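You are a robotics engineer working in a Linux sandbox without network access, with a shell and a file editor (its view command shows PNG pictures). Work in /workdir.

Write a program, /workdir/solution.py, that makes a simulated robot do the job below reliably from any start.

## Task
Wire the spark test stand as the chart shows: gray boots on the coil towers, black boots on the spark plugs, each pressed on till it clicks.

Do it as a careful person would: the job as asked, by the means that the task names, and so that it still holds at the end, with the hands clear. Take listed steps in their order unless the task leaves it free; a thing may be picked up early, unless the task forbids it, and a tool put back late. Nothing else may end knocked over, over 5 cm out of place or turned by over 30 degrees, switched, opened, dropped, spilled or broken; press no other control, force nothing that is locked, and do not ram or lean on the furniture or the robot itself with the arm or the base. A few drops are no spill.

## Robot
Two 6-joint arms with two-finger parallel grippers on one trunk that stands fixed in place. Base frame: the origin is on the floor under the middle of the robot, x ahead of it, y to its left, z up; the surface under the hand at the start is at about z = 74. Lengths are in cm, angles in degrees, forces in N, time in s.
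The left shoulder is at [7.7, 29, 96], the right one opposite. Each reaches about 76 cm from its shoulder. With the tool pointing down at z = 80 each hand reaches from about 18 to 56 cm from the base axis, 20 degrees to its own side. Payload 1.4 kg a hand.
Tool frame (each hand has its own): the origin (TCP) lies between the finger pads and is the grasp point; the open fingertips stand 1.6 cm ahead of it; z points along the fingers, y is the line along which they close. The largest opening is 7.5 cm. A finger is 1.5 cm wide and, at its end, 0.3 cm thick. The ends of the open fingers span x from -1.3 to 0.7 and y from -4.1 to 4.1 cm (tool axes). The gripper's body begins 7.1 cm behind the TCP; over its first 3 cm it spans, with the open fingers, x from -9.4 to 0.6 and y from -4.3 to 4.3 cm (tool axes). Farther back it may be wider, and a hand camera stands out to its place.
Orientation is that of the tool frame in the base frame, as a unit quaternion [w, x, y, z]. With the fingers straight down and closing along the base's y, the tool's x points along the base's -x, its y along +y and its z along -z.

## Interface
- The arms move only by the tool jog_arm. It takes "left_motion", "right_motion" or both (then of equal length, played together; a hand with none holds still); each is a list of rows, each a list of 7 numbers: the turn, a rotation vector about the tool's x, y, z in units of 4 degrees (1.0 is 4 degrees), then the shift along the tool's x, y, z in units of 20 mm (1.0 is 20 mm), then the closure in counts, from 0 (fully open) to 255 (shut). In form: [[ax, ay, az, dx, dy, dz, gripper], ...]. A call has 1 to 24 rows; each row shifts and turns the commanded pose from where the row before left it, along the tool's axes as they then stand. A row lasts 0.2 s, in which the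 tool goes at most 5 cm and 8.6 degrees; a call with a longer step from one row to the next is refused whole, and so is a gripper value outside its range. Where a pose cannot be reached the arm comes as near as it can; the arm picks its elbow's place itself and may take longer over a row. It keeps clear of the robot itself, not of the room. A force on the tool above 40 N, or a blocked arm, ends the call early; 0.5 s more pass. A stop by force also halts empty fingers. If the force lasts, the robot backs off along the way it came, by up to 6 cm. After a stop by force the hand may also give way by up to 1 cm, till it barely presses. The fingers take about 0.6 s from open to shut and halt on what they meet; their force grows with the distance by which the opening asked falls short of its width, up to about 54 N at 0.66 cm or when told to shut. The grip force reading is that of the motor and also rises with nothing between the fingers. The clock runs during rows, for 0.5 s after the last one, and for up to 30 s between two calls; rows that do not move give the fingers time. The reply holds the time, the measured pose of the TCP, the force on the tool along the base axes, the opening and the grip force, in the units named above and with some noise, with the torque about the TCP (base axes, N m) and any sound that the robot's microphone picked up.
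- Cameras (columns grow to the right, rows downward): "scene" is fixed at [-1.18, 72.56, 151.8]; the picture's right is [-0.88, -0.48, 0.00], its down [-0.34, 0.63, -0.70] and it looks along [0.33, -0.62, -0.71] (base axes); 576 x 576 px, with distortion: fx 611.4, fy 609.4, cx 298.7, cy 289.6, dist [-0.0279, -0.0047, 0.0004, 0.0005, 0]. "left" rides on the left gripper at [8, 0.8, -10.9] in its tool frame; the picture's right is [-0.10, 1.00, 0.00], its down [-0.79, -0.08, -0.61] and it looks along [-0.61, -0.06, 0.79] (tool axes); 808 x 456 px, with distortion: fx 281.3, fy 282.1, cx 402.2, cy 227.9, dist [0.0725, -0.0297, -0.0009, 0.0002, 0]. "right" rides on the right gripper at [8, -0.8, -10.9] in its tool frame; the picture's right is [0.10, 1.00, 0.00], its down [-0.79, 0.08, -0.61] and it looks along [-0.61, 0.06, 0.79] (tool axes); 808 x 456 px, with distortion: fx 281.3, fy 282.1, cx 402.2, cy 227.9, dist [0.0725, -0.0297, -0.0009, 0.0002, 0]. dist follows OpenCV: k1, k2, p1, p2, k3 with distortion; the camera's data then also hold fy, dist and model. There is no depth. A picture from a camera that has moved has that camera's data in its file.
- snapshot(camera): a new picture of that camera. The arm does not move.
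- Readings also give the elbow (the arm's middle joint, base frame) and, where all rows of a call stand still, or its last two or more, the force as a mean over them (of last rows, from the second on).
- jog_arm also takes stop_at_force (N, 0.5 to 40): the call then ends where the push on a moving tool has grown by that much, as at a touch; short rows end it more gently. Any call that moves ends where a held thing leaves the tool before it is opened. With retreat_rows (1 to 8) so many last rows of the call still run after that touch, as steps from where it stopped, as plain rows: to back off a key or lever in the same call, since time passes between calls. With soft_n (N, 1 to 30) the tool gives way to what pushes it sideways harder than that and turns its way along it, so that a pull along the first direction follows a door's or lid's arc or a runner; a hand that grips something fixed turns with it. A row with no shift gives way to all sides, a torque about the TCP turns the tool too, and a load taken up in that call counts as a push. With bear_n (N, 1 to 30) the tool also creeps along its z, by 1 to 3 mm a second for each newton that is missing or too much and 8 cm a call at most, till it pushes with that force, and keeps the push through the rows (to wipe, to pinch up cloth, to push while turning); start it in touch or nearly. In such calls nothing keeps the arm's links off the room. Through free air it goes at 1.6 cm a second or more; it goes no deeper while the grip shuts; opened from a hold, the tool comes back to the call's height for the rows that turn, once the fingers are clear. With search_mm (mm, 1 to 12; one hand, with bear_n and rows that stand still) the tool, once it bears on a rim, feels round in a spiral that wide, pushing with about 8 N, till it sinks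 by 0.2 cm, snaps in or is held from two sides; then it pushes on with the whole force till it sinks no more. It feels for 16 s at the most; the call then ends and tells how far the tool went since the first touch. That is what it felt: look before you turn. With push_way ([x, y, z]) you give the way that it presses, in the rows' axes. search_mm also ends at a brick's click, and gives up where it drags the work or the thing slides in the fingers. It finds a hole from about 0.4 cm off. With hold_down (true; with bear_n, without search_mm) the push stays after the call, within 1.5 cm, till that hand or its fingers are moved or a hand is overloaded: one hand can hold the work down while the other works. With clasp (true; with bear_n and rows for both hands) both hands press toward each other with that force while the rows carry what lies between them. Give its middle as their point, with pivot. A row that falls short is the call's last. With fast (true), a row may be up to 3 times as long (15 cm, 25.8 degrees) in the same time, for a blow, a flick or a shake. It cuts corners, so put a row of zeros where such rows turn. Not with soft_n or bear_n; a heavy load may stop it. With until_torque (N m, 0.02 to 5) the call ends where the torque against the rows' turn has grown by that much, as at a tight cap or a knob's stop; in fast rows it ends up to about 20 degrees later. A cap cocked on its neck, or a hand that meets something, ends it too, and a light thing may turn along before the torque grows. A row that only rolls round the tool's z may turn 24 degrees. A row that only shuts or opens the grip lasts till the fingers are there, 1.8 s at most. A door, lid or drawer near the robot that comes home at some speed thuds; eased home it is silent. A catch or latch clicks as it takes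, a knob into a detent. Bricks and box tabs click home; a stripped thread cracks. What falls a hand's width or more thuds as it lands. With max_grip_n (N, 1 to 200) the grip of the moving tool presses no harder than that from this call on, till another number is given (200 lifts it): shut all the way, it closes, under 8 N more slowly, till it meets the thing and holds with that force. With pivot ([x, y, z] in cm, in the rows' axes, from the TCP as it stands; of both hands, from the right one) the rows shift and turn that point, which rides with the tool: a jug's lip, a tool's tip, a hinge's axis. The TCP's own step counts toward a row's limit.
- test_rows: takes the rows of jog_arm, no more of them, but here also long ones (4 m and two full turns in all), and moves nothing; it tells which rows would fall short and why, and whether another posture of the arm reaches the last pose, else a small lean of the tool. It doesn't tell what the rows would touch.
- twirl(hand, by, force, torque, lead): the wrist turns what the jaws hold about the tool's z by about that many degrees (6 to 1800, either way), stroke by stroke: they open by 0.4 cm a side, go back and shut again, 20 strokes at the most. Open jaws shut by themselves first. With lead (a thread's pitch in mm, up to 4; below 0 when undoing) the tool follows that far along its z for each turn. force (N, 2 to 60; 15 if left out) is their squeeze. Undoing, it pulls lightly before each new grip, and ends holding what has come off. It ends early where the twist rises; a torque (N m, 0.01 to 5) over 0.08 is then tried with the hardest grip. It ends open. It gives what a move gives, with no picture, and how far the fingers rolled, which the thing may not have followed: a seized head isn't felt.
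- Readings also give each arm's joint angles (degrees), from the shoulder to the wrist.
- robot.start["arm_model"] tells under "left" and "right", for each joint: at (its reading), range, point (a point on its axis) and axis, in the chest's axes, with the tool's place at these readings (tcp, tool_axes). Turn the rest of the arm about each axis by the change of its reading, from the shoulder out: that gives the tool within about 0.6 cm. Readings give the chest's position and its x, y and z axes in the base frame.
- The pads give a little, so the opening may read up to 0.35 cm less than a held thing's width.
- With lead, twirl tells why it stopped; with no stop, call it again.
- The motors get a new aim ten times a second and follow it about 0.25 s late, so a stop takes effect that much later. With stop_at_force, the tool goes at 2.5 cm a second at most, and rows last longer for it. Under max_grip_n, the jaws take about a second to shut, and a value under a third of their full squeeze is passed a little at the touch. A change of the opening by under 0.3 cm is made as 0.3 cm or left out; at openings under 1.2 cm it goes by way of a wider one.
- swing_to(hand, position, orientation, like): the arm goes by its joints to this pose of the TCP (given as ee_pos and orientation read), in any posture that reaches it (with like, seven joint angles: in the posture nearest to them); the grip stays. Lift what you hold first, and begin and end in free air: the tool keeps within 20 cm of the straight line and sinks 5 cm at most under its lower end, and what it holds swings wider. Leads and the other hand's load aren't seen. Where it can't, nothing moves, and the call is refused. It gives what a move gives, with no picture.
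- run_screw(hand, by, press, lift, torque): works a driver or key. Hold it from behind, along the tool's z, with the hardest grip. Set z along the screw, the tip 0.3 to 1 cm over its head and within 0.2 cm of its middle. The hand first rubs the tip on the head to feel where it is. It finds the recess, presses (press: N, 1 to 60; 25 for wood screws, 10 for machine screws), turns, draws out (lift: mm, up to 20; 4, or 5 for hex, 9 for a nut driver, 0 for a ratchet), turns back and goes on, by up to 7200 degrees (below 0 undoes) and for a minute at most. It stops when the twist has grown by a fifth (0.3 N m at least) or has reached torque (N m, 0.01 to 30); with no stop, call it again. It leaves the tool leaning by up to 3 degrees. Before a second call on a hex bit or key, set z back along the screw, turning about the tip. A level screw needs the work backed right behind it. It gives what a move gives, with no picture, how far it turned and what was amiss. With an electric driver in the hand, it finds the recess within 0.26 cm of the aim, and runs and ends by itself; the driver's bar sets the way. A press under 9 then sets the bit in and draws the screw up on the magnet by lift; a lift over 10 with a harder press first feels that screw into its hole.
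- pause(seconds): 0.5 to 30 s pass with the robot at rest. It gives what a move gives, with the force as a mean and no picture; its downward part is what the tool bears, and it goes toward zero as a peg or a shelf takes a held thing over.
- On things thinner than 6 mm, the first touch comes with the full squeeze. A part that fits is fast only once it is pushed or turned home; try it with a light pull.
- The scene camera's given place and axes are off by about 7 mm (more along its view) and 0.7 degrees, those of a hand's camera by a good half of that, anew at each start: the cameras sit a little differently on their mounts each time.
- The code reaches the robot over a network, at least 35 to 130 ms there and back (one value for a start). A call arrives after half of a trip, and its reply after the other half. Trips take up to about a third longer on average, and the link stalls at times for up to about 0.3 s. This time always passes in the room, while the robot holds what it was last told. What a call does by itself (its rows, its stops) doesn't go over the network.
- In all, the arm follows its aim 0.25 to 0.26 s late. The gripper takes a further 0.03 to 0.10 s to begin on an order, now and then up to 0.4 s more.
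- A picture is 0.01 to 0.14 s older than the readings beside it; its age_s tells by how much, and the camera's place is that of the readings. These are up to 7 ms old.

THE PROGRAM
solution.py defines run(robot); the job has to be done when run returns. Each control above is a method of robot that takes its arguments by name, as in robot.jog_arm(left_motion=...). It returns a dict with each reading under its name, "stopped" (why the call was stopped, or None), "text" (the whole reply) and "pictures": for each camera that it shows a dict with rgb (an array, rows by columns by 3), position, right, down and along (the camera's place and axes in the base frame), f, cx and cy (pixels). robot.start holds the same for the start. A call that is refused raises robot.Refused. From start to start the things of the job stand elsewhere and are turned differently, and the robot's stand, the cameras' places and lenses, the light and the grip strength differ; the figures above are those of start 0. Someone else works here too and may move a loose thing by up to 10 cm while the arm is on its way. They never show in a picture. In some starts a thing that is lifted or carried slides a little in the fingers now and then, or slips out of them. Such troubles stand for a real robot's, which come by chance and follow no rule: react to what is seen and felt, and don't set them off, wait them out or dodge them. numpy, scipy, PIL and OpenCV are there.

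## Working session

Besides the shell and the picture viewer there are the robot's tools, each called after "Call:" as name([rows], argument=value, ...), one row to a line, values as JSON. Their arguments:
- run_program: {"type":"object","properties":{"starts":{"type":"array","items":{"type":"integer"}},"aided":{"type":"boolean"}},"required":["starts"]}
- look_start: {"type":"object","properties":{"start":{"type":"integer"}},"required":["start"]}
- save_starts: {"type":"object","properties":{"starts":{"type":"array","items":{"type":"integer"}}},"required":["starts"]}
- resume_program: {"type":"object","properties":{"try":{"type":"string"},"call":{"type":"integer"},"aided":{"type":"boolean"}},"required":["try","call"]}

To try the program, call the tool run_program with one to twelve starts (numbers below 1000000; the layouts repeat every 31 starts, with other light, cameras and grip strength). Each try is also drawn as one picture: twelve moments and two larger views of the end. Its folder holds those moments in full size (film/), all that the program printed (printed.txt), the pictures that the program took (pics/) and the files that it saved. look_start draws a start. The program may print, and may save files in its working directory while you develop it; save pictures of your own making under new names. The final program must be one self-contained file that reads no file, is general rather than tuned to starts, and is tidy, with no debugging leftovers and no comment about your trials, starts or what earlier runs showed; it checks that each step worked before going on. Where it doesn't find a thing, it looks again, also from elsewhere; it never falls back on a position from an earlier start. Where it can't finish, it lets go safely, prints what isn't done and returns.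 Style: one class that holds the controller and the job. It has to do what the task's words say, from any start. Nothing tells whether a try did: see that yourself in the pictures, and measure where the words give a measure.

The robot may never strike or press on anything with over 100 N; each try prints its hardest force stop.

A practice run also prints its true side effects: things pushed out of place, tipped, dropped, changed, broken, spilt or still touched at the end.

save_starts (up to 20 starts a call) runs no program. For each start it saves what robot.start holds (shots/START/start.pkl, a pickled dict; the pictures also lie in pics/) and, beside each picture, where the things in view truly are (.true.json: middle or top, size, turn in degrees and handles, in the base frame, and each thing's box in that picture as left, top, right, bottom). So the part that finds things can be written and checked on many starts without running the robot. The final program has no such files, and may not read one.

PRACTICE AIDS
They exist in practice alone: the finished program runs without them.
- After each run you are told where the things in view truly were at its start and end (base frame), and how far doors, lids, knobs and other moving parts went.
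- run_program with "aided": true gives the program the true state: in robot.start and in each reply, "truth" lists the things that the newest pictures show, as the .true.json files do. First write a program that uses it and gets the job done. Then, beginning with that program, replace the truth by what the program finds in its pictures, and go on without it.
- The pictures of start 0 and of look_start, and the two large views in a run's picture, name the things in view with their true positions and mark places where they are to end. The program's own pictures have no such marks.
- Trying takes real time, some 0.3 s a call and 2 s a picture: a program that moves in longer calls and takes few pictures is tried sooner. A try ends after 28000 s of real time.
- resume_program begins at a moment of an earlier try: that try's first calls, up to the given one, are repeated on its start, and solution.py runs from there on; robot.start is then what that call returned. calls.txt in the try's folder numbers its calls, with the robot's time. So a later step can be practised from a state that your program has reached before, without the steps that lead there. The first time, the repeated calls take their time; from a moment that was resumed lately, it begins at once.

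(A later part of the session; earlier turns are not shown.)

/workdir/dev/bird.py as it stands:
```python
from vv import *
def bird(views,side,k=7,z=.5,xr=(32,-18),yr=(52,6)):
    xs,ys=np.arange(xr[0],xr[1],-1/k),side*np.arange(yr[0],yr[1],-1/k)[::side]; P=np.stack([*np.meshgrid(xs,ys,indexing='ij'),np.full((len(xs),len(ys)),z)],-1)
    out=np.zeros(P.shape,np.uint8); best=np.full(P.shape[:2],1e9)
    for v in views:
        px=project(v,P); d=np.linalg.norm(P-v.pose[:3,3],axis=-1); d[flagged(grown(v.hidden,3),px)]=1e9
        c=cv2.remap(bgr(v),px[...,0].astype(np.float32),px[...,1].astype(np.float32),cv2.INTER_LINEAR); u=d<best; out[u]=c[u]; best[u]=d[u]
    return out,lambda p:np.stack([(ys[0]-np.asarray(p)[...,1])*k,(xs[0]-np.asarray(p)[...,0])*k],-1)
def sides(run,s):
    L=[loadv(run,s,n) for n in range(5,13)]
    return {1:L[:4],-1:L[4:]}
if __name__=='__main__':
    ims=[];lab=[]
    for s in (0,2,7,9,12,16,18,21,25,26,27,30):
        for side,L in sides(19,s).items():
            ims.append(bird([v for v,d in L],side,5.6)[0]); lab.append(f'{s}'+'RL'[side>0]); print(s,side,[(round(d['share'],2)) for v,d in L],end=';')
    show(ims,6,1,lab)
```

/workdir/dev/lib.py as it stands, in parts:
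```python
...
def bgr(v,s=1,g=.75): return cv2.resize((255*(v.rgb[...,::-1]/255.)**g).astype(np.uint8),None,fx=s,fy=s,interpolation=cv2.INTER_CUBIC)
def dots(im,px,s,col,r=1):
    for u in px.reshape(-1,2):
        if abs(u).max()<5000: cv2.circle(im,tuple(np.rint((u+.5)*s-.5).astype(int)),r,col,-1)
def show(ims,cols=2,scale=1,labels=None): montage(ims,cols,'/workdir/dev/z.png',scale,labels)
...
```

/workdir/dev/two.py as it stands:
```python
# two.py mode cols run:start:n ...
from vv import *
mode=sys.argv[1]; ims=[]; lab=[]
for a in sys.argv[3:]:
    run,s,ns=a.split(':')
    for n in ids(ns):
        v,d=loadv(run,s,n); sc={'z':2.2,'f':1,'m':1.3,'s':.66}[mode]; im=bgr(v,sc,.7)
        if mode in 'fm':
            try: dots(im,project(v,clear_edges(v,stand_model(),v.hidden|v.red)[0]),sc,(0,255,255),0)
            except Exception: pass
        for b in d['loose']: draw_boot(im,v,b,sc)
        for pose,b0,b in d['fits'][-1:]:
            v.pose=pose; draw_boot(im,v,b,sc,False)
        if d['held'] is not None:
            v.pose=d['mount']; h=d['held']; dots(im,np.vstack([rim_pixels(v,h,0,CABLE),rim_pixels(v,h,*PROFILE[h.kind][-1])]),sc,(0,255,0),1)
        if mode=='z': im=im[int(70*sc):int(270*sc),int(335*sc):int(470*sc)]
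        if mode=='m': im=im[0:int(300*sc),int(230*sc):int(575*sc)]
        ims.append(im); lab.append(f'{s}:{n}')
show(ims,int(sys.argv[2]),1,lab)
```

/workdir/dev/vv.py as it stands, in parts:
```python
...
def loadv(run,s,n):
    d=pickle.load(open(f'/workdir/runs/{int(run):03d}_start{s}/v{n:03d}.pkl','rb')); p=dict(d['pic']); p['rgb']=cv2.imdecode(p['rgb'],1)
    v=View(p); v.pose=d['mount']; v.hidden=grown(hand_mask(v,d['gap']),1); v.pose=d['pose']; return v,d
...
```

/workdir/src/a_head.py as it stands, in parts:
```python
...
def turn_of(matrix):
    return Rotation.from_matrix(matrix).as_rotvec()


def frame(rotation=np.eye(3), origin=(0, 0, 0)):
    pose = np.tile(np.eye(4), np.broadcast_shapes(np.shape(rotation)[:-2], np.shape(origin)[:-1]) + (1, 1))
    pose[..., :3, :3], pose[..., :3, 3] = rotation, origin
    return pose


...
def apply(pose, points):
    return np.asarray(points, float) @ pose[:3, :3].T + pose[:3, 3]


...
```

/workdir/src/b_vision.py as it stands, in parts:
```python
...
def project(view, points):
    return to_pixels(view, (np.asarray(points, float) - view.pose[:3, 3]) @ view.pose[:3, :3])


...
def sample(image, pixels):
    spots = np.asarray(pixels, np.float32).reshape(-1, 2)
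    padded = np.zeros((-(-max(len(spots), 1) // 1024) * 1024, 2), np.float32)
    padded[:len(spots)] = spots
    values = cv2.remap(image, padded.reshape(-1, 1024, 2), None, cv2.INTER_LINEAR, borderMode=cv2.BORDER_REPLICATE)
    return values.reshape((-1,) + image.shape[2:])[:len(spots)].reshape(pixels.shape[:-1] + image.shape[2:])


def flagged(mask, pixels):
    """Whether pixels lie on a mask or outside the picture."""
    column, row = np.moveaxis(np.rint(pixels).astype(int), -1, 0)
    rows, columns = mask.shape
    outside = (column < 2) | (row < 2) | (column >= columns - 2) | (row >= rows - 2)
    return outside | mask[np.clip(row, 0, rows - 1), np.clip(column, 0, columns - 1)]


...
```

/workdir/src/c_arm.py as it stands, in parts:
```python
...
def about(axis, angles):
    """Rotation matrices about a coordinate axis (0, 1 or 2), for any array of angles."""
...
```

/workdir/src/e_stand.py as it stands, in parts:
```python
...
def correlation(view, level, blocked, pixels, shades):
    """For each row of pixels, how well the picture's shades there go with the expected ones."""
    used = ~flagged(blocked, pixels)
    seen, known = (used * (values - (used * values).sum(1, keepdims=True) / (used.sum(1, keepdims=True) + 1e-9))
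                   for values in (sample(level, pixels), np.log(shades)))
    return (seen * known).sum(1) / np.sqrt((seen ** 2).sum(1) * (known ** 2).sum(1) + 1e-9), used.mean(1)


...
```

View /workdir/dev/z.png

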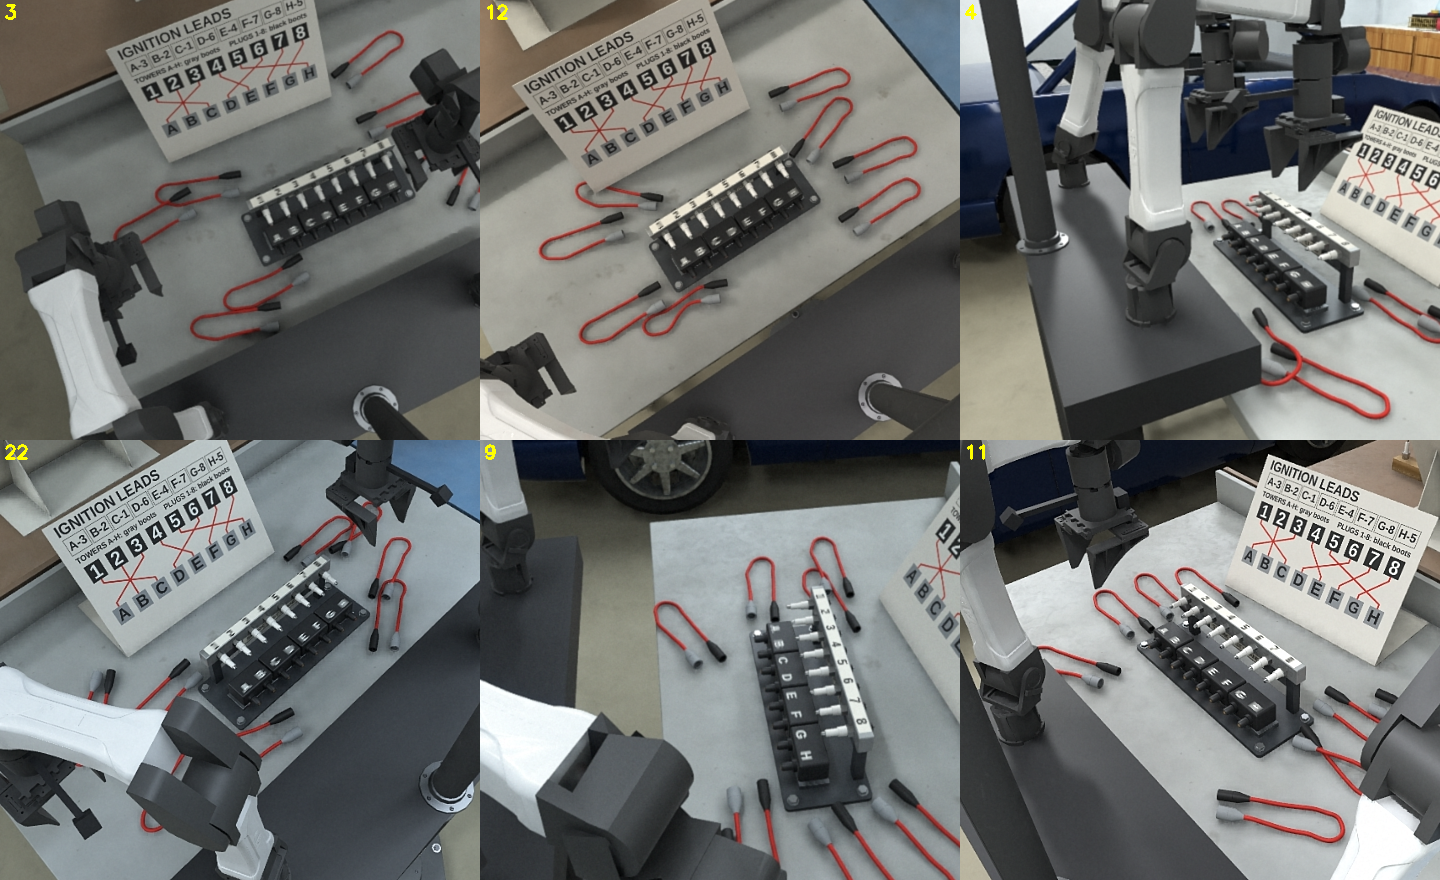

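```bash
cd /workdir/dev; cat vv.py; cat ../src/b_vision.py | sed -n 1,135p; python two.py s 3 22:3:1-4 22:12:1-4 22:9:1,2,3,4
```

```text
# vv.py run start n,n,n [z|f] [cols]
from lib import *
def loadv(run,s,n):
    d=pickle.load(open(f'/workdir/runs/{int(run):03d}_start{s}/v{n:03d}.pkl','rb')); p=dict(d['pic']); p['rgb']=cv2.imdecode(p['rgb'],1)
    v=View(p); v.pose=d['mount']; v.hidden=grown(hand_mask(v,d['gap']),1); v.pose=d['pose']; return v,d
def ids(a): return [k for x in a.split(',') for k in (range(int(x.split('-')[0]),int(x.split('-')[-1])+1))]
if __name__=='__main__':
    mode=sys.argv[4] if len(sys.argv)>4 else 'z'; ims=[]; N=ids(sys.argv[3])
    for n in N:
        v,d=loadv(sys.argv[1],sys.argv[2],n); sc={'z':2.2,'f':1,'m':1.3,'s':.66}[mode]; im=bgr(v,sc,.7)
        if mode in 'fm':
            try: dots(im,project(v,clear_edges(v,stand_model(),v.hidden|v.red)[0]),sc,(0,255,255),0)
            except Exception: pass
        for b in d['loose']: draw_boot(im,v,b,sc)
        for pose,b0,b in d['fits'][-1:]:
            v.pose=pose; draw_boot(im,v,b,sc,False)
        if d['held'] is not None:
            v.pose=d['mount']; h=d['held']; dots(im,np.vstack([rim_pixels(v,h,0,CABLE),rim_pixels(v,h,*PROFILE[h.kind][-1])]),sc,(0,255,0),1)
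        if mode=='z': im=im[int(90*sc):int(270*sc),int(335*sc):int(470*sc)]
        if mode=='m': im=im[0:int(300*sc),int(230*sc):int(575*sc)]
        ims.append(im)
    show(ims,int(sys.argv[5]) if len(sys.argv)>5 else {'z':6,'f':2,'m':4,'s':3}[mode],1,N)


# ------------------------------------------------------------------ vision

TABLE_SHADE = 0.65


def view_of(picture):
    """A picture with its lens, the camera's pose and maps of lightness and of the leads' red."""
    left, _, right = np.linalg.svd(np.array([picture[k] for k in ("right", "down", "along")], float).T)
    red, green, blue = np.moveaxis(cv2.GaussianBlur(np.asarray(picture["rgb"], np.float32), (0, 0), 0.6), 2, 0)
    excess = np.minimum((red - 2 * green + blue) / (red + 25), (red - blue) / (red + 25))
    redness = np.clip(excess / 0.5, 0, 1)
    return SimpleNamespace(
        focal=np.array([picture["f"], picture.get("fy", picture["f"])], float),
        centre=np.array([picture["cx"], picture["cy"]], float),
        dist=np.asarray(picture.get("dist", np.zeros(5)), float),
        pose=frame(left @ right, picture["position"]),
        light=(red + green + blue) / 3, tint=np.maximum(red - (green + blue) / 2, 0), redness=redness,
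        red=redness > 0.5, hidden=np.zeros(red.shape, bool))


def to_pixels(view, local):
    """Pixels of points given in the camera's own frame; far outside if they are behind it."""
    depth = local[..., 2:]
    flat = local[..., :2] / np.maximum(depth, 1e-3)
    x, y = flat[..., 0], flat[..., 1]
    rr = np.minimum(x * x + y * y, 2.9)
    k1, k2, p1, p2, k3 = view.dist
    gain = 1 + rr * (k1 + rr * (k2 + rr * k3))
    bent = np.stack([x * gain + 2 * p1 * x * y + p2 * (rr + 2 * x * x),
                     y * gain + 2 * p2 * x * y + p1 * (rr + 2 * y * y)], axis=-1)
    return np.where(depth > 0.3, np.clip(bent, -9, 9) * view.focal + view.centre, -9999.0)


def project(view, points):
    return to_pixels(view, (np.asarray(points, float) - view.pose[:3, 3]) @ view.pose[:3, :3])


def rays_of(view, pixels):
    """Unit rays through pixels, in the frame that the view's pose refers to."""
    pixels = np.asarray(pixels, float)
    local = np.concatenate([(pixels - view.centre) / view.focal, np.ones(pixels.shape[:-1] + (1,))], axis=-1)
    for _ in range(8):
        local[..., :2] += (pixels - to_pixels(view, local)) / view.focal
    return unit(local) @ view.pose[:3, :3].T


def at_height(view, pixels, height):
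    rays, eye = rays_of(view, pixels), view.pose[:3, 3]
    return eye + rays * ((height - eye[2]) / np.minimum(rays[..., 2:], -1e-3))


def sample(image, pixels):
    spots = np.asarray(pixels, np.float32).reshape(-1, 2)
    padded = np.zeros((-(-max(len(spots), 1) // 1024) * 1024, 2), np.float32)
    padded[:len(spots)] = spots
    values = cv2.remap(image, padded.reshape(-1, 1024, 2), None, cv2.INTER_LINEAR, borderMode=cv2.BORDER_REPLICATE)
    return values.reshape((-1,) + image.shape[2:])[:len(spots)].reshape(pixels.shape[:-1] + image.shape[2:])


def flagged(mask, pixels):
    """Whether pixels lie on a mask or outside the picture."""
    column, row = np.moveaxis(np.rint(pixels).astype(int), -1, 0)
    rows, columns = mask.shape
    outside = (column < 2) | (row < 2) | (column >= columns - 2) | (row >= rows - 2)
    return outside | mask[np.clip(row, 0, rows - 1), np.clip(column, 0, columns - 1)]


def grown(mask, pixels):
    kernel = cv2.getStructuringElement(cv2.MORPH_ELLIPSE, (2 * pixels + 1,) * 2)
    return cv2.dilate(mask.astype(np.uint8), kernel) > 0


def covered(view, solids):
    """Mask of convex solids, each given by its corners, that lie before the camera."""
    mask = np.zeros(view.light.shape, np.uint8)
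    for solid in solids:
        pixels = project(view, np.reshape(solid, (-1, 3)))
        pixels = pixels[pixels[:, 0] > -9000]
        if len(pixels) > 2:
            cv2.fillConvexPoly(mask, cv2.convexHull(np.rint(pixels).astype(np.int32)), 1)
    return mask > 0


# A model is a set of boxes and cones, each with a shade from 0 (black) to 1 (white).

def add_box(model, x, y, z, shade, edges=True):
    model.boxes.append((np.array([x[0], y[0], z[0]]), np.array([x[1], y[1], z[1]]), shade, edges))


def add_turned(model, origin, axis, profile, shade, edges=True):
    for (s0, r0), (s1, r1) in zip(profile, profile[1:]):
        if s1 > s0:
            model.cones.append((np.asarray(origin) + s0 * axis, axis, s1 - s0, r0, r1, shade, edges))


def cast(model, eye, rays):
    """Distance to, and shade of, what each ray meets first; the table's shade where it meets nothing."""
    rays = rays.astype(np.float32)
    low, high, box_shades, _ = map(np.array, zip(*model.boxes))
    slope = 1 / np.where(np.abs(rays) < 1e-9, 1e-9, rays)
    near, far = np.full((2, len(rays), len(low)), [[[0.0]], [[1e3]]], np.float32)
    for k in range(3):
        ends = [np.outer(slope[:, k], (side[:, k] - eye[k]).astype(np.float32)) for side in (low, high)]
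        near, far = np.maximum(near, np.minimum(*ends)), np.minimum(far, np.maximum(*ends))

    base, axis, length, r0, r1, cone_shades, _ = map(np.array, zip(*model.cones))
    middle = base + axis * length[:, None] / 2 - eye
    bound = np.maximum(r0, r1) ** 2 + length ** 2 / 4
    ray, k = np.nonzero((middle ** 2).sum(1) - (rays @ middle.T) ** 2 < bound)
    offset, way = eye - base[k], rays[ray].astype(float)
    s, ds = (offset * axis[k]).sum(1), (way * axis[k]).sum(1) + 1e-12
    taper = ((r1 - r0) / length)[k]
    radius = r0[k] + taper * s
    a = 1 - ds ** 2 * (1 + taper ** 2)
    b = (offset * way).sum(1) - s * ds - radius * taper * ds
    c = (offset ** 2).sum(1) - s ** 2 - radius ** 2
    enter, leave = np.sort([-s / ds, (length[k] - s) / ds], axis=0)
    wall = (-b - np.sqrt(np.maximum(b * b - a * c, 0))) / a
    hit = np.where((b * b > a * c) & (wall > enter) & (wall < leave), wall, 2e3)
    hit = np.where(a * enter ** 2 + 2 * b * enter + c < 0, enter, hit)
    cones = np.full((len(rays), len(base)), 2e3, np.float32)
    cones[ray, k] = np.where(hit > 0, hit, 2e3)

    reach = np.hstack([np.full((len(rays), 1), 1e3, np.float32), np.where(near < far, near, 2e3), cones])
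    first = reach.argmin(axis=1)
    return reach[np.arange(len(rays)), first], np.r_[TABLE_SHADE, box_shades, cone_shades][first]


def turned_edges(eye, base, axis, length, r0, r1, along=3, around=10):
    """For each cone: points and tangents on its two outlines, then on its two rims."""
    offset = eye - base
    s = (offset * axis).sum(1)
    flat = offset - s[:, None] * axis
```

View /workdir/dev/z.png

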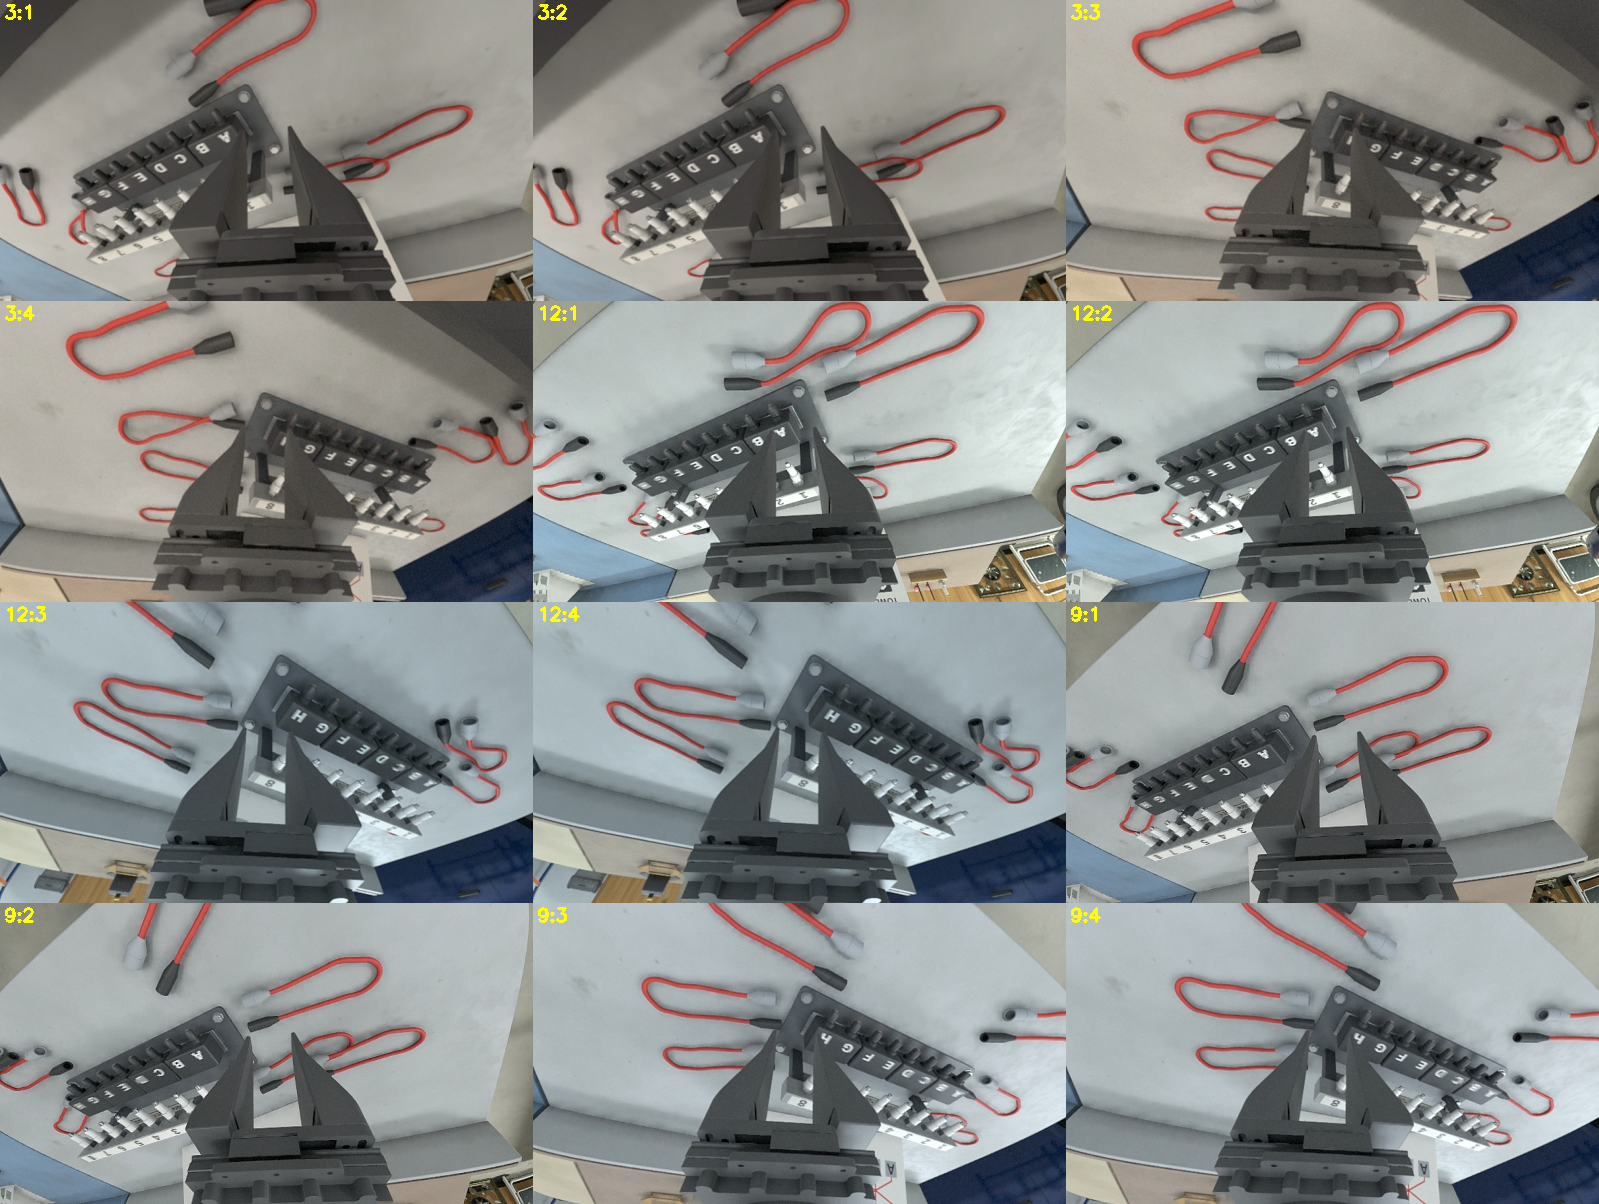

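```bash
cd /workdir/dev; python two.py s 3 22:3:6,7,15 22:12:6,7,14 22:9:6,10 22:1:6,15 22:27:6,15
```

```text
(no output)
```

View /workdir/dev/z.png

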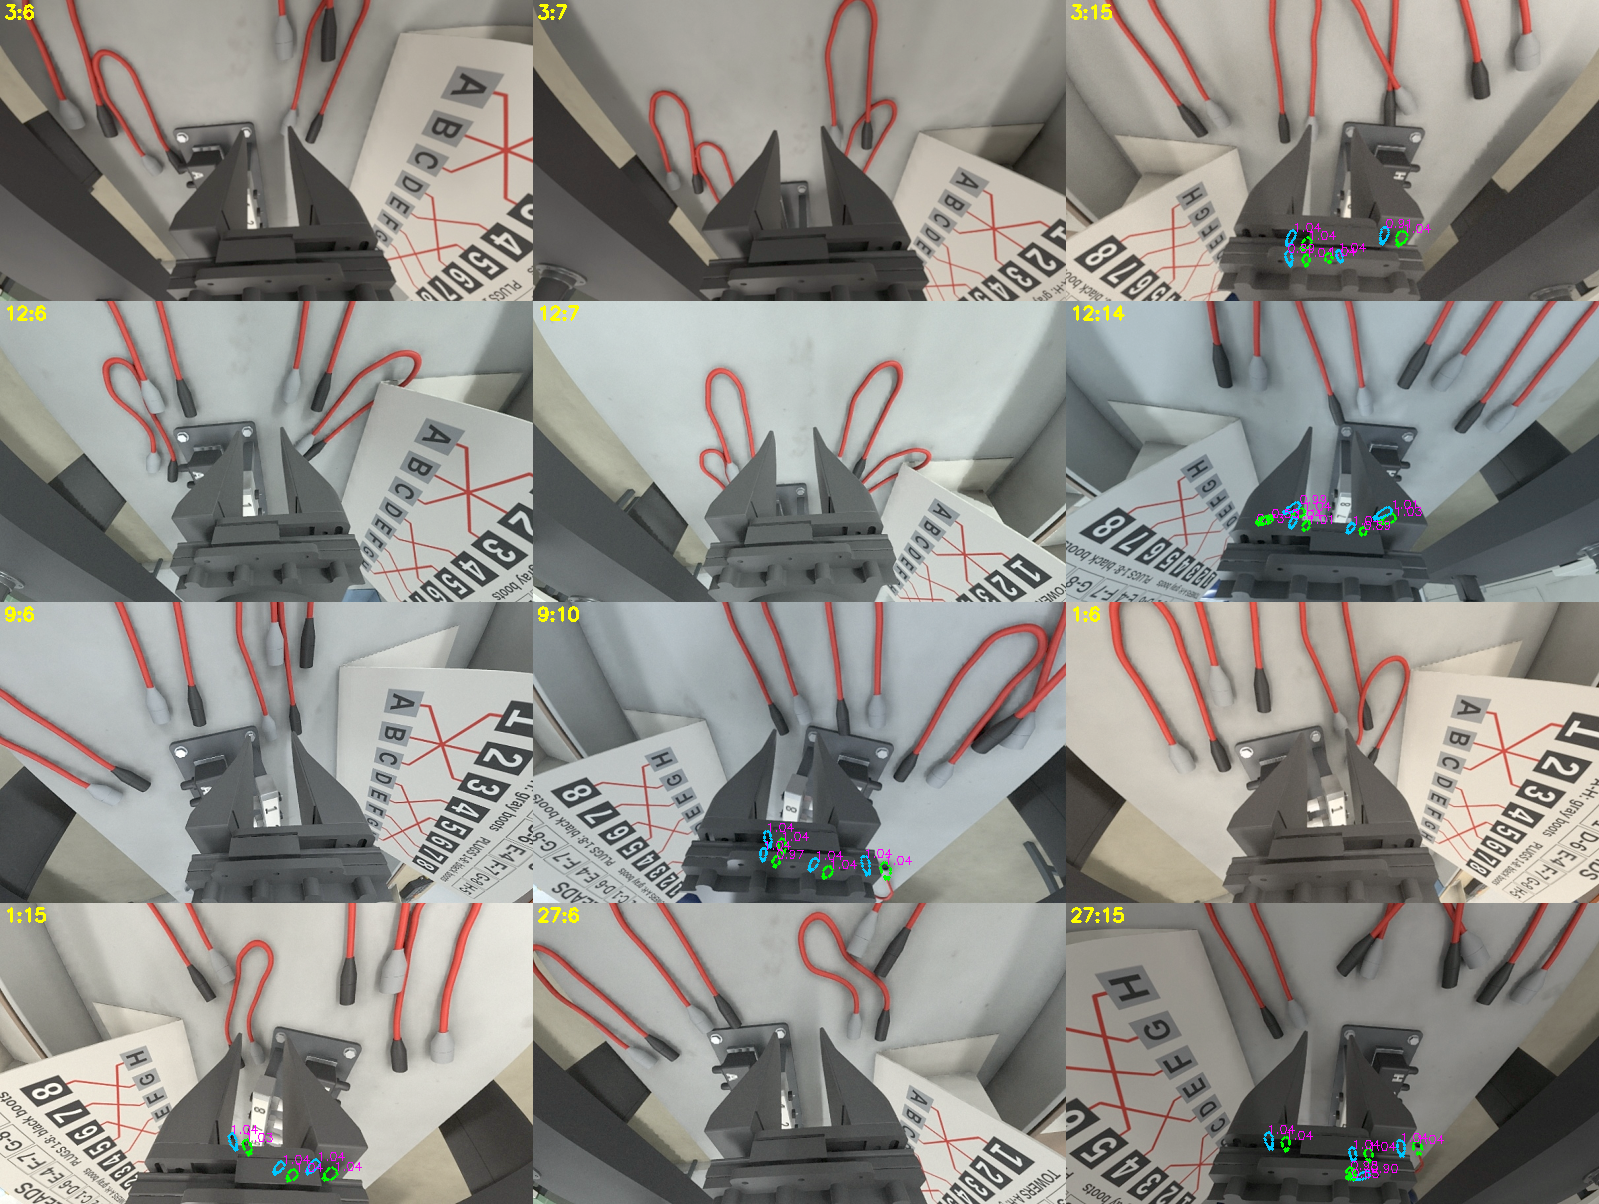

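```bash
cd /workdir/dev; cat > t41.py <<'E'
from vv import *
from scipy.optimize import minimize
def plane(p,u,h):
    x0,yaw,tilt=p; R=about(2,yaw)
    loc=np.stack([h*np.sin(tilt),u,h*np.cos(tilt)],-1); return loc@R.T+[x0,0,0]
ims=[]
for s,a,b,side in ((12,6,7,1),(3,6,7,1),(27,15,16,-1),(9,6,7,1)):
    V=[loadv(22,s,n)[0] for n in (a,b)]
    u,h=np.meshgrid(side*np.arange(0,18,.25),np.arange(2,18,.25))
    def cost(p,blur):
        P=plane(p,u,h); px=[project(v,P) for v in V]; ok=~flagged(V[0].hidden,px[0])&~flagged(V[1].hidden,px[1])
        if ok.sum()<500: return 1
        A,B=[sample(L,q)[ok] for L,q in zip(blur,px)]; return -np.corrcoef(A,B)[0,1]
    bl=[cv2.GaussianBlur(v.light,(0,0),2) for v in V]
    best=min(((x,y,t) for x in np.arange(24,36,1.) for y in np.arange(-.2,.21,.05) for t in (.25,.35,.45)),key=lambda p:cost(p,bl))
    r=minimize(cost,best,args=([v.light for v in V],),method='Nelder-Mead'); print(s,r.x,r.fun,np.degrees(r.x[1:]))
    k=12; U,H=np.meshgrid(np.arange(30,-30,-1/k),np.arange(32,-2,-1/k)); px=project(V[0],plane(r.x,U,H))
    im=cv2.remap(bgr(V[0]),px[...,0].astype('f'),px[...,1].astype('f'),cv2.INTER_LINEAR)
    for g in range(-30,31,5): cv2.line(im,((30-g)*k,0),((30-g)*k,12),(0,255,0)); cv2.putText(im,str(g),((30-g)*k,24),0,.4,(0,255,0))
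    for g in range(0,31,5): cv2.line(im,(0,(32-g)*k),(720,(32-g)*k),(0,255,0)); cv2.putText(im,str(g),(2,(32-g)*k),0,.4,(0,255,0))
    ims.append(im)
show(ims,2)
E
python t41.py
```

```text
12 [29.83 -0.    0.52] -0.8490078622520987 [-0.   30.01]
3 [31.07 -0.03  0.52] -0.9791365438738353 [-1.49 29.66]
27 [29.95  0.08  0.47] -0.9247619560995848 [ 4.68 26.84]
9 [28.74  0.13  0.51] -0.978625666541119 [ 7.27 28.96]
```

View /workdir/dev/z.png

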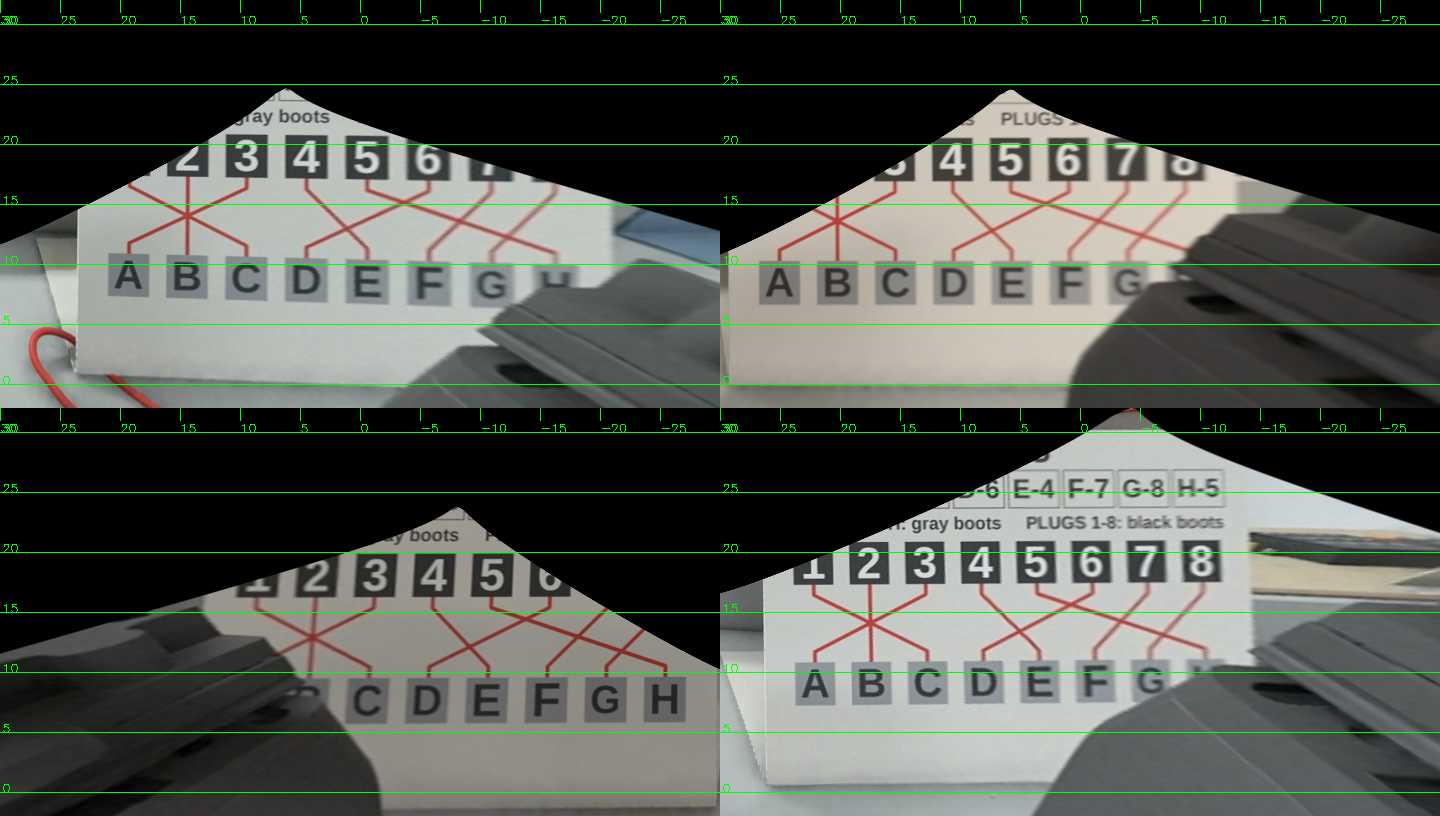

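```bash
cd /workdir/dev; cat > t42.py <<'E'
from bird import *
ims=[];lab=[]
for run,s,a,side in ((22,0,14,-1),(22,0,21,-1),(22,16,5,1),(22,16,12,1),(22,3,14,-1),(22,27,14,-1),(22,27,21,-1),(22,9,9,-1),(19,18,9,-1),(22,3,10,1)):
    ims.append(bird([loadv(run,s,n)[0] for n in range(a,a+4)],side,7.5,xr=(32,-18),yr=(54,14))[0]); lab.append(f'{s}:{a}')
show(ims,5,1,lab)
E
python t42.py
```

```text
(no output)
```

View /workdir/dev/z.png

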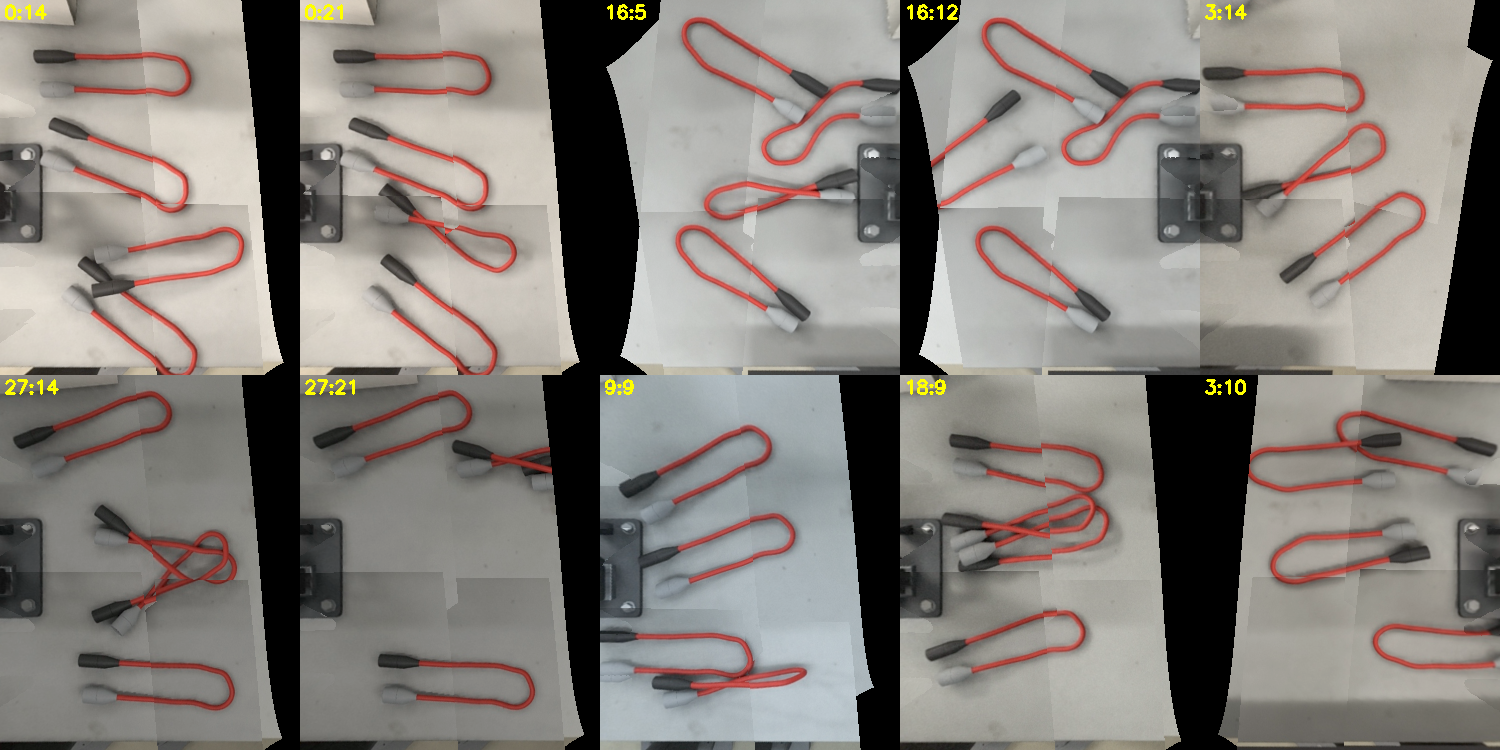

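```bash
cd /workdir; grep -B7 -A4 "passed its limit" runs/022_start16/log.txt | cut -c1-230; grep -B3 -A3 "passed its limit" runs/022_start3/log.txt runs/022_start27/log.txt | cut -c20-250; sed -n 268,280p src/j_job.py; sed -n 20,30p runs/022_start16/calls.txt | cut -c1-200
```

```text
    plan g[ 6.04 22.85  0.98] yaw-97 up2 m0.92 -> left cost 1.61 grip [2.22 0.   0.9 ] y-0 l0 p17 cpu 0.2
    plan g[ 6.04 22.85  0.98] yaw-97 up2 m0.92 -> left cost 1.61 grip [2.22 0.   0.9 ] y-0 l0 p17 cpu 0.2
    travel c21 t49 l [ 6.05 22.92  6.87] y-97 l0 p19 err [-0.08  0.05  0.16] q [  -6.   24.  116.   48.   71. -104.]
    look 9 c22 l share 0.89 at [ 5.71 22.91  6.98] y-97 l0 p19 corr [-0.26 -0.06 -0.05] [ 0.14 -0.11 -0.1 ] gap 3.22 cpu 2.1
    plan g[ 5.96 22.88  0.98] yaw-98 up1 m0.96 -> left cost 1.61 grip [2.14 0.   0.85] y-0 l0 p22 cpu 0.2
    reach c23 [ 5.97 22.89  4.03] y-98 l0 p23 [-0.09  0.04  0.03] F [0.3, -0.6, 1.4]
    look 10 c24 l share 0.79 at [ 5.83 22.88  4.09] y-98 l-0 p23 corr [-0.05 -0.05  0.03] [ 0.07  0.02 -0.12] gap 3.22 cpu 1.7
      !! call 26 stopped in row 2 (left hand): the force on the tool passed its limit at 45 N (the readings are from after the stop); the commanded pose is now the measured one ['stopped in row 2 (left hand): the force on the tool
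    reach c26 [ 5.92 22.88  1.84] y-98 l0 p22 [-0.24 -0.31  0.97] [-1.02 -0.66  1.01] F [-1.6, -0.2, 7.3]
    look 11 c27 l share 0.00 at [ 4.9  22.23  2.85] y-98 l-2 p24 corr [0. 0. 0.] [0. 0. 0.] gap 3.2 cpu 1.4
    boot g[ 6.56 23.11  1.02] yaw-90 up-1 m0.53 
    squeeze gap 1.22 53.7
.txt-    travel c22 t52 l [-4.55 36.71  5.66] y-94 l0 p-0 err [0.03 0.07 0.17] q [ 26.   3. 147.  26.  92. -72.]
.txt-    look 9 c23 l share 0.00 at [-4.52 36.78  5.83] y-94 l-0 p-0 corr [0. 0. 0.] [0. 0. 0.] gap 2.04 cpu 1.5
.txt-    reach c24 [-4.75 36.73  2.46] y-94 l0 p-0 [-0.01  0.14  0.13] F [0.2, 0.3, 2.1]
.txt:      !! call 25 stopped in row 2 (left hand): the force on the tool passed its limit at 40 N (the readings are from after the stop); the commanded pose is now the measured one ['stopped in row 2 (left hand): the force on the 
.txt-    squeeze gap 0.57 57.1
.txt-    follow c27 [-5.14 36.96  5.43] y-94 l-0 p-0 F [2.2, -0.8, -2.4] gap 0.56
.txt-    # LAY 1 ((-8, 0),)

g.txt-    travel c23 t55 l [30.65 43.65  6.  ] y37 l-10 p36 err [-0.06 -0.03  0.21] q [-12.  69.  44.  33.  95.  24.]
g.txt-    look 9 c24 l share 0.00 at [30.59 43.62  6.21] y37 l-10 p36 corr [0. 0. 0.] [0. 0. 0.] gap 2.09 cpu 1.7
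g.txt-    reach c25 [30.71 43.57  2.8 ] y37 l-10 p36 [-0.17  0.01  0.06] F [-0.8, -0.3, 1.5]
g.txt:      !! call 26 stopped in row 2 (left hand): the force on the tool passed its limit at 40 N (the readings are from after the stop); the commanded pose is now the measured one ['stopped in row 2 (left hand): the force on the
g.txt-    squeeze gap 0.53 60.1
g.txt-    follow c28 [30.48 43.58  5.5 ] y37 l-10 p36 F [1.0, 0.1, -1.6] gap 0.53
g.txt-    # LAY 1 ((-8, 0),)
        return np.maximum.reduce([self.strain(hand, on, OPENING[kind], balls), self.strain(hand, on, width, balls),
                                  self.strain(hand, off, width, balls)]) + 0.8 * LEANS[:, None] ** 2

    def table_strain(self, hand, boot, grips):
        """For each lean and grip: the strain of taking a loose boot."""
        rolled, gap = levelled(boot) @ ROLLS[:, None], OPENING[boot.kind]
        poses, balls = rolled @ grips, self.obstacles()
        others = [boot_balls(other) for other in self.loose
                  if np.linalg.norm(along(other, 1.5) - along(boot, 1.5)) > 1.3]
        clutter = ball_clearance(poses.reshape(-1, 4, 4), gap, np.vstack([self.cables] + others))
        return (self.strain(hand, poses, gap, balls) + self.strain(hand, lifted(poses, rolled, 4.5), gap, balls) / 2
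                + np.minimum(0.3 * shortfall(clutter, 0.4), 1.5).reshape(poses.shape[:2]) + 1.5 * LEANS[:, None] ** 2)

20 40.0 s snapshot
21 48.7 s jog_arm
22 48.7 s snapshot
23 50.1 s jog_arm
24 50.2 s snapshot
25 51.4 s jog_arm
26 52.4 s jog_arm
27 52.5 s snapshot
28 53.7 s jog_arm
29 54.9 s jog_arm
30 60.5 s jog_arm
```

```bash
cd /workdir; cp -r src old/src_v22; cat dev/sub.py; cat >> src/e_stand.py <<'E'


def on_chart(aside, up):
    """Points of the chart's face in its frame, whose origin is at the middle of its foot."""
    return np.stack(np.broadcast_arrays(up * np.sin(CHART_TILT), aside, up * np.cos(CHART_TILT)), axis=-1).reshape(-1, 3)


def find_chart(view):
    """The chart's pose behind the stand, by its two rows of squares; None if they don't show."""
    aside, up = np.meshgrid(np.arange(-20.6, 20.7, 1.212), (3, 7.3, 9.3, 11.5, 15.8, 17.7, 19.7))
    in_square = (np.abs(aside % 4.85 - 2.425) < 1.7) & (np.abs(aside) < 19)
    shades = np.select([in_square & (abs(up - 8.3) < 2), in_square & (up > 17)], [0.5, 0.3], 0.8).ravel()
    level, best = cv2.GaussianBlur(np.log(view.light + 15), (0, 0), 2), np.array([30.0, 0, 0])
    for spans, counts in (((5, 12, 0.24), (11, 31, 13)), ((1, 0.8, 0.04), (7, 7, 7))):
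        trials = best + np.array(list(itertools.product(*(np.linspace(-s, s, n) for s, n in zip(spans, counts)))))
        placed = on_chart(aside, up) @ about(2, -trials[:, 2]) + trials[:, None] * [1, 1, 0]
        score, share = correlation(view, level, view.hidden, project(view, placed), shades)
        score *= np.minimum(share / 0.5, 1)
        best = trials[score.argmax()]
    return frame(about(2, best[2]), best * [1, 1, 0]), score.max()
E
sed -i 's/^TOWER_Z, PLUG_Z, PLUG_X = .*/&\nCHART_TILT = np.radians(30)/' src/e_stand.py
cd dev; cat > t43.py <<'E'
from vv import *
ims=[];lab=[]
for s in (0,2,7,9,12,16,18,21,25,26,27,30):
    out=[]
    for n in (6,7,10,11):
        v=loadv(19,s,n)[0]; t=time.time(); T,sc=find_chart(v); out.append(f"{T[:2,3]} {np.degrees(turn_of(T[:3,:3])[2]):.0f} s{sc:.2f}")
        if n==6:
            im=bgr(v,.5); dots(im,project(v,apply(T,np.vstack([on_chart(np.arange(-21.2,21.3,1.06),0),on_chart(21.2,np.arange(0,30.)),on_chart(4.85*np.arange(-3.5,4),8.3)]))),.5,(0,255,0)); ims.append(im); lab.append(str(s))
    print(s,*out,round(time.time()-t,1),sep=' | ')
show(ims,4,1,lab)
E
python t43.py
```

```text
def sub(p,pairs):
    s=open(p).read()
    for a,b in pairs:
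        if isinstance(a,tuple):
            i=s.index(a[0]); j=s.index(a[1],i); s=s[:i]+b+s[j:]
        else:
            assert s.count(a)==1,(a,s.count(a)); s=s.replace(a,b)
    open(p,'w').write(s)
0 | [30.  -3.2] -3 s0.94 | [30.33  6.67] -3 s0.56 | [29.67 -2.93] -4 s0.90 | [31.   -2.93] -5 s0.92 | 0.1
2 | [27.   5.6] 0 s0.91 | [29.67  3.2 ] -2 s0.76 | [29.67  7.2 ] 2 s0.81 | [27.    4.27] -2 s0.86 | 0.1
7 | [30.33 -8.27] 2 s0.78 | [29.    7.47] 2 s0.43 | [28.   -5.33] 2 s0.88 | [28.  -5.6] 2 s0.95 | 0.1
9 | [28.67  4.8 ] 8 s0.93 | [28.67  4.8 ] 8 s0.93 | [28.33  4.8 ] 8 s0.93 | [30.   6.4] 8 s0.59 | 0.1
12 | [29.67  2.4 ] -2 s0.91 | [29.67  2.67] -2 s0.91 | [29.67  2.93] -2 s0.93 | [31.33  4.27] -3 s0.49 | 0.1
16 | [28.67 -5.6 ] 5 s0.91 | [26.67 12.8 ] 15 s0.49 | [30.  -4.8] 7 s0.88 | [ 30.   -10.93] 3 s0.69 | 0.2
18 | [28.    1.87] 5 s0.93 | [29.    9.33] 4 s0.59 | [28.    1.87] 5 s0.81 | [31.    3.47] 5 s0.45 | 0.1
21 | [31.   -6.13] 2 s0.89 | [32.33  7.73] 5 s0.36 | [32.33 -5.33] 3 s0.88 | [32.  -6.4] 0 s0.95 | 0.1
25 | [32. -4.] 2 s0.87 | [31.67 -3.73] 3 s0.66 | [32.   4.8] 5 s0.87 | [32.33 -1.33] 3 s0.85 | 0.1
26 | [27.   3.2] -5 s0.89 | [29.33  6.13] -6 s0.88 | [29.    9.07] -5 s0.53 | [ 25.  -12.8] -11 s0.28 | 0.2
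27 | [ 30.67 -10.93] 5 s0.58 | [26.67 11.2 ] 15 s0.35 | [28.67 -9.33] 5 s0.87 | [30.  -8.8] 4 s0.91 | 0.2
30 | [29.  -2.4] 4 s0.92 | [28.67  2.4 ] 2 s0.64 | [28.67 -2.93] 2 s0.89 | [31.33 -1.6 ] 3 s0.70 | 0.2
```

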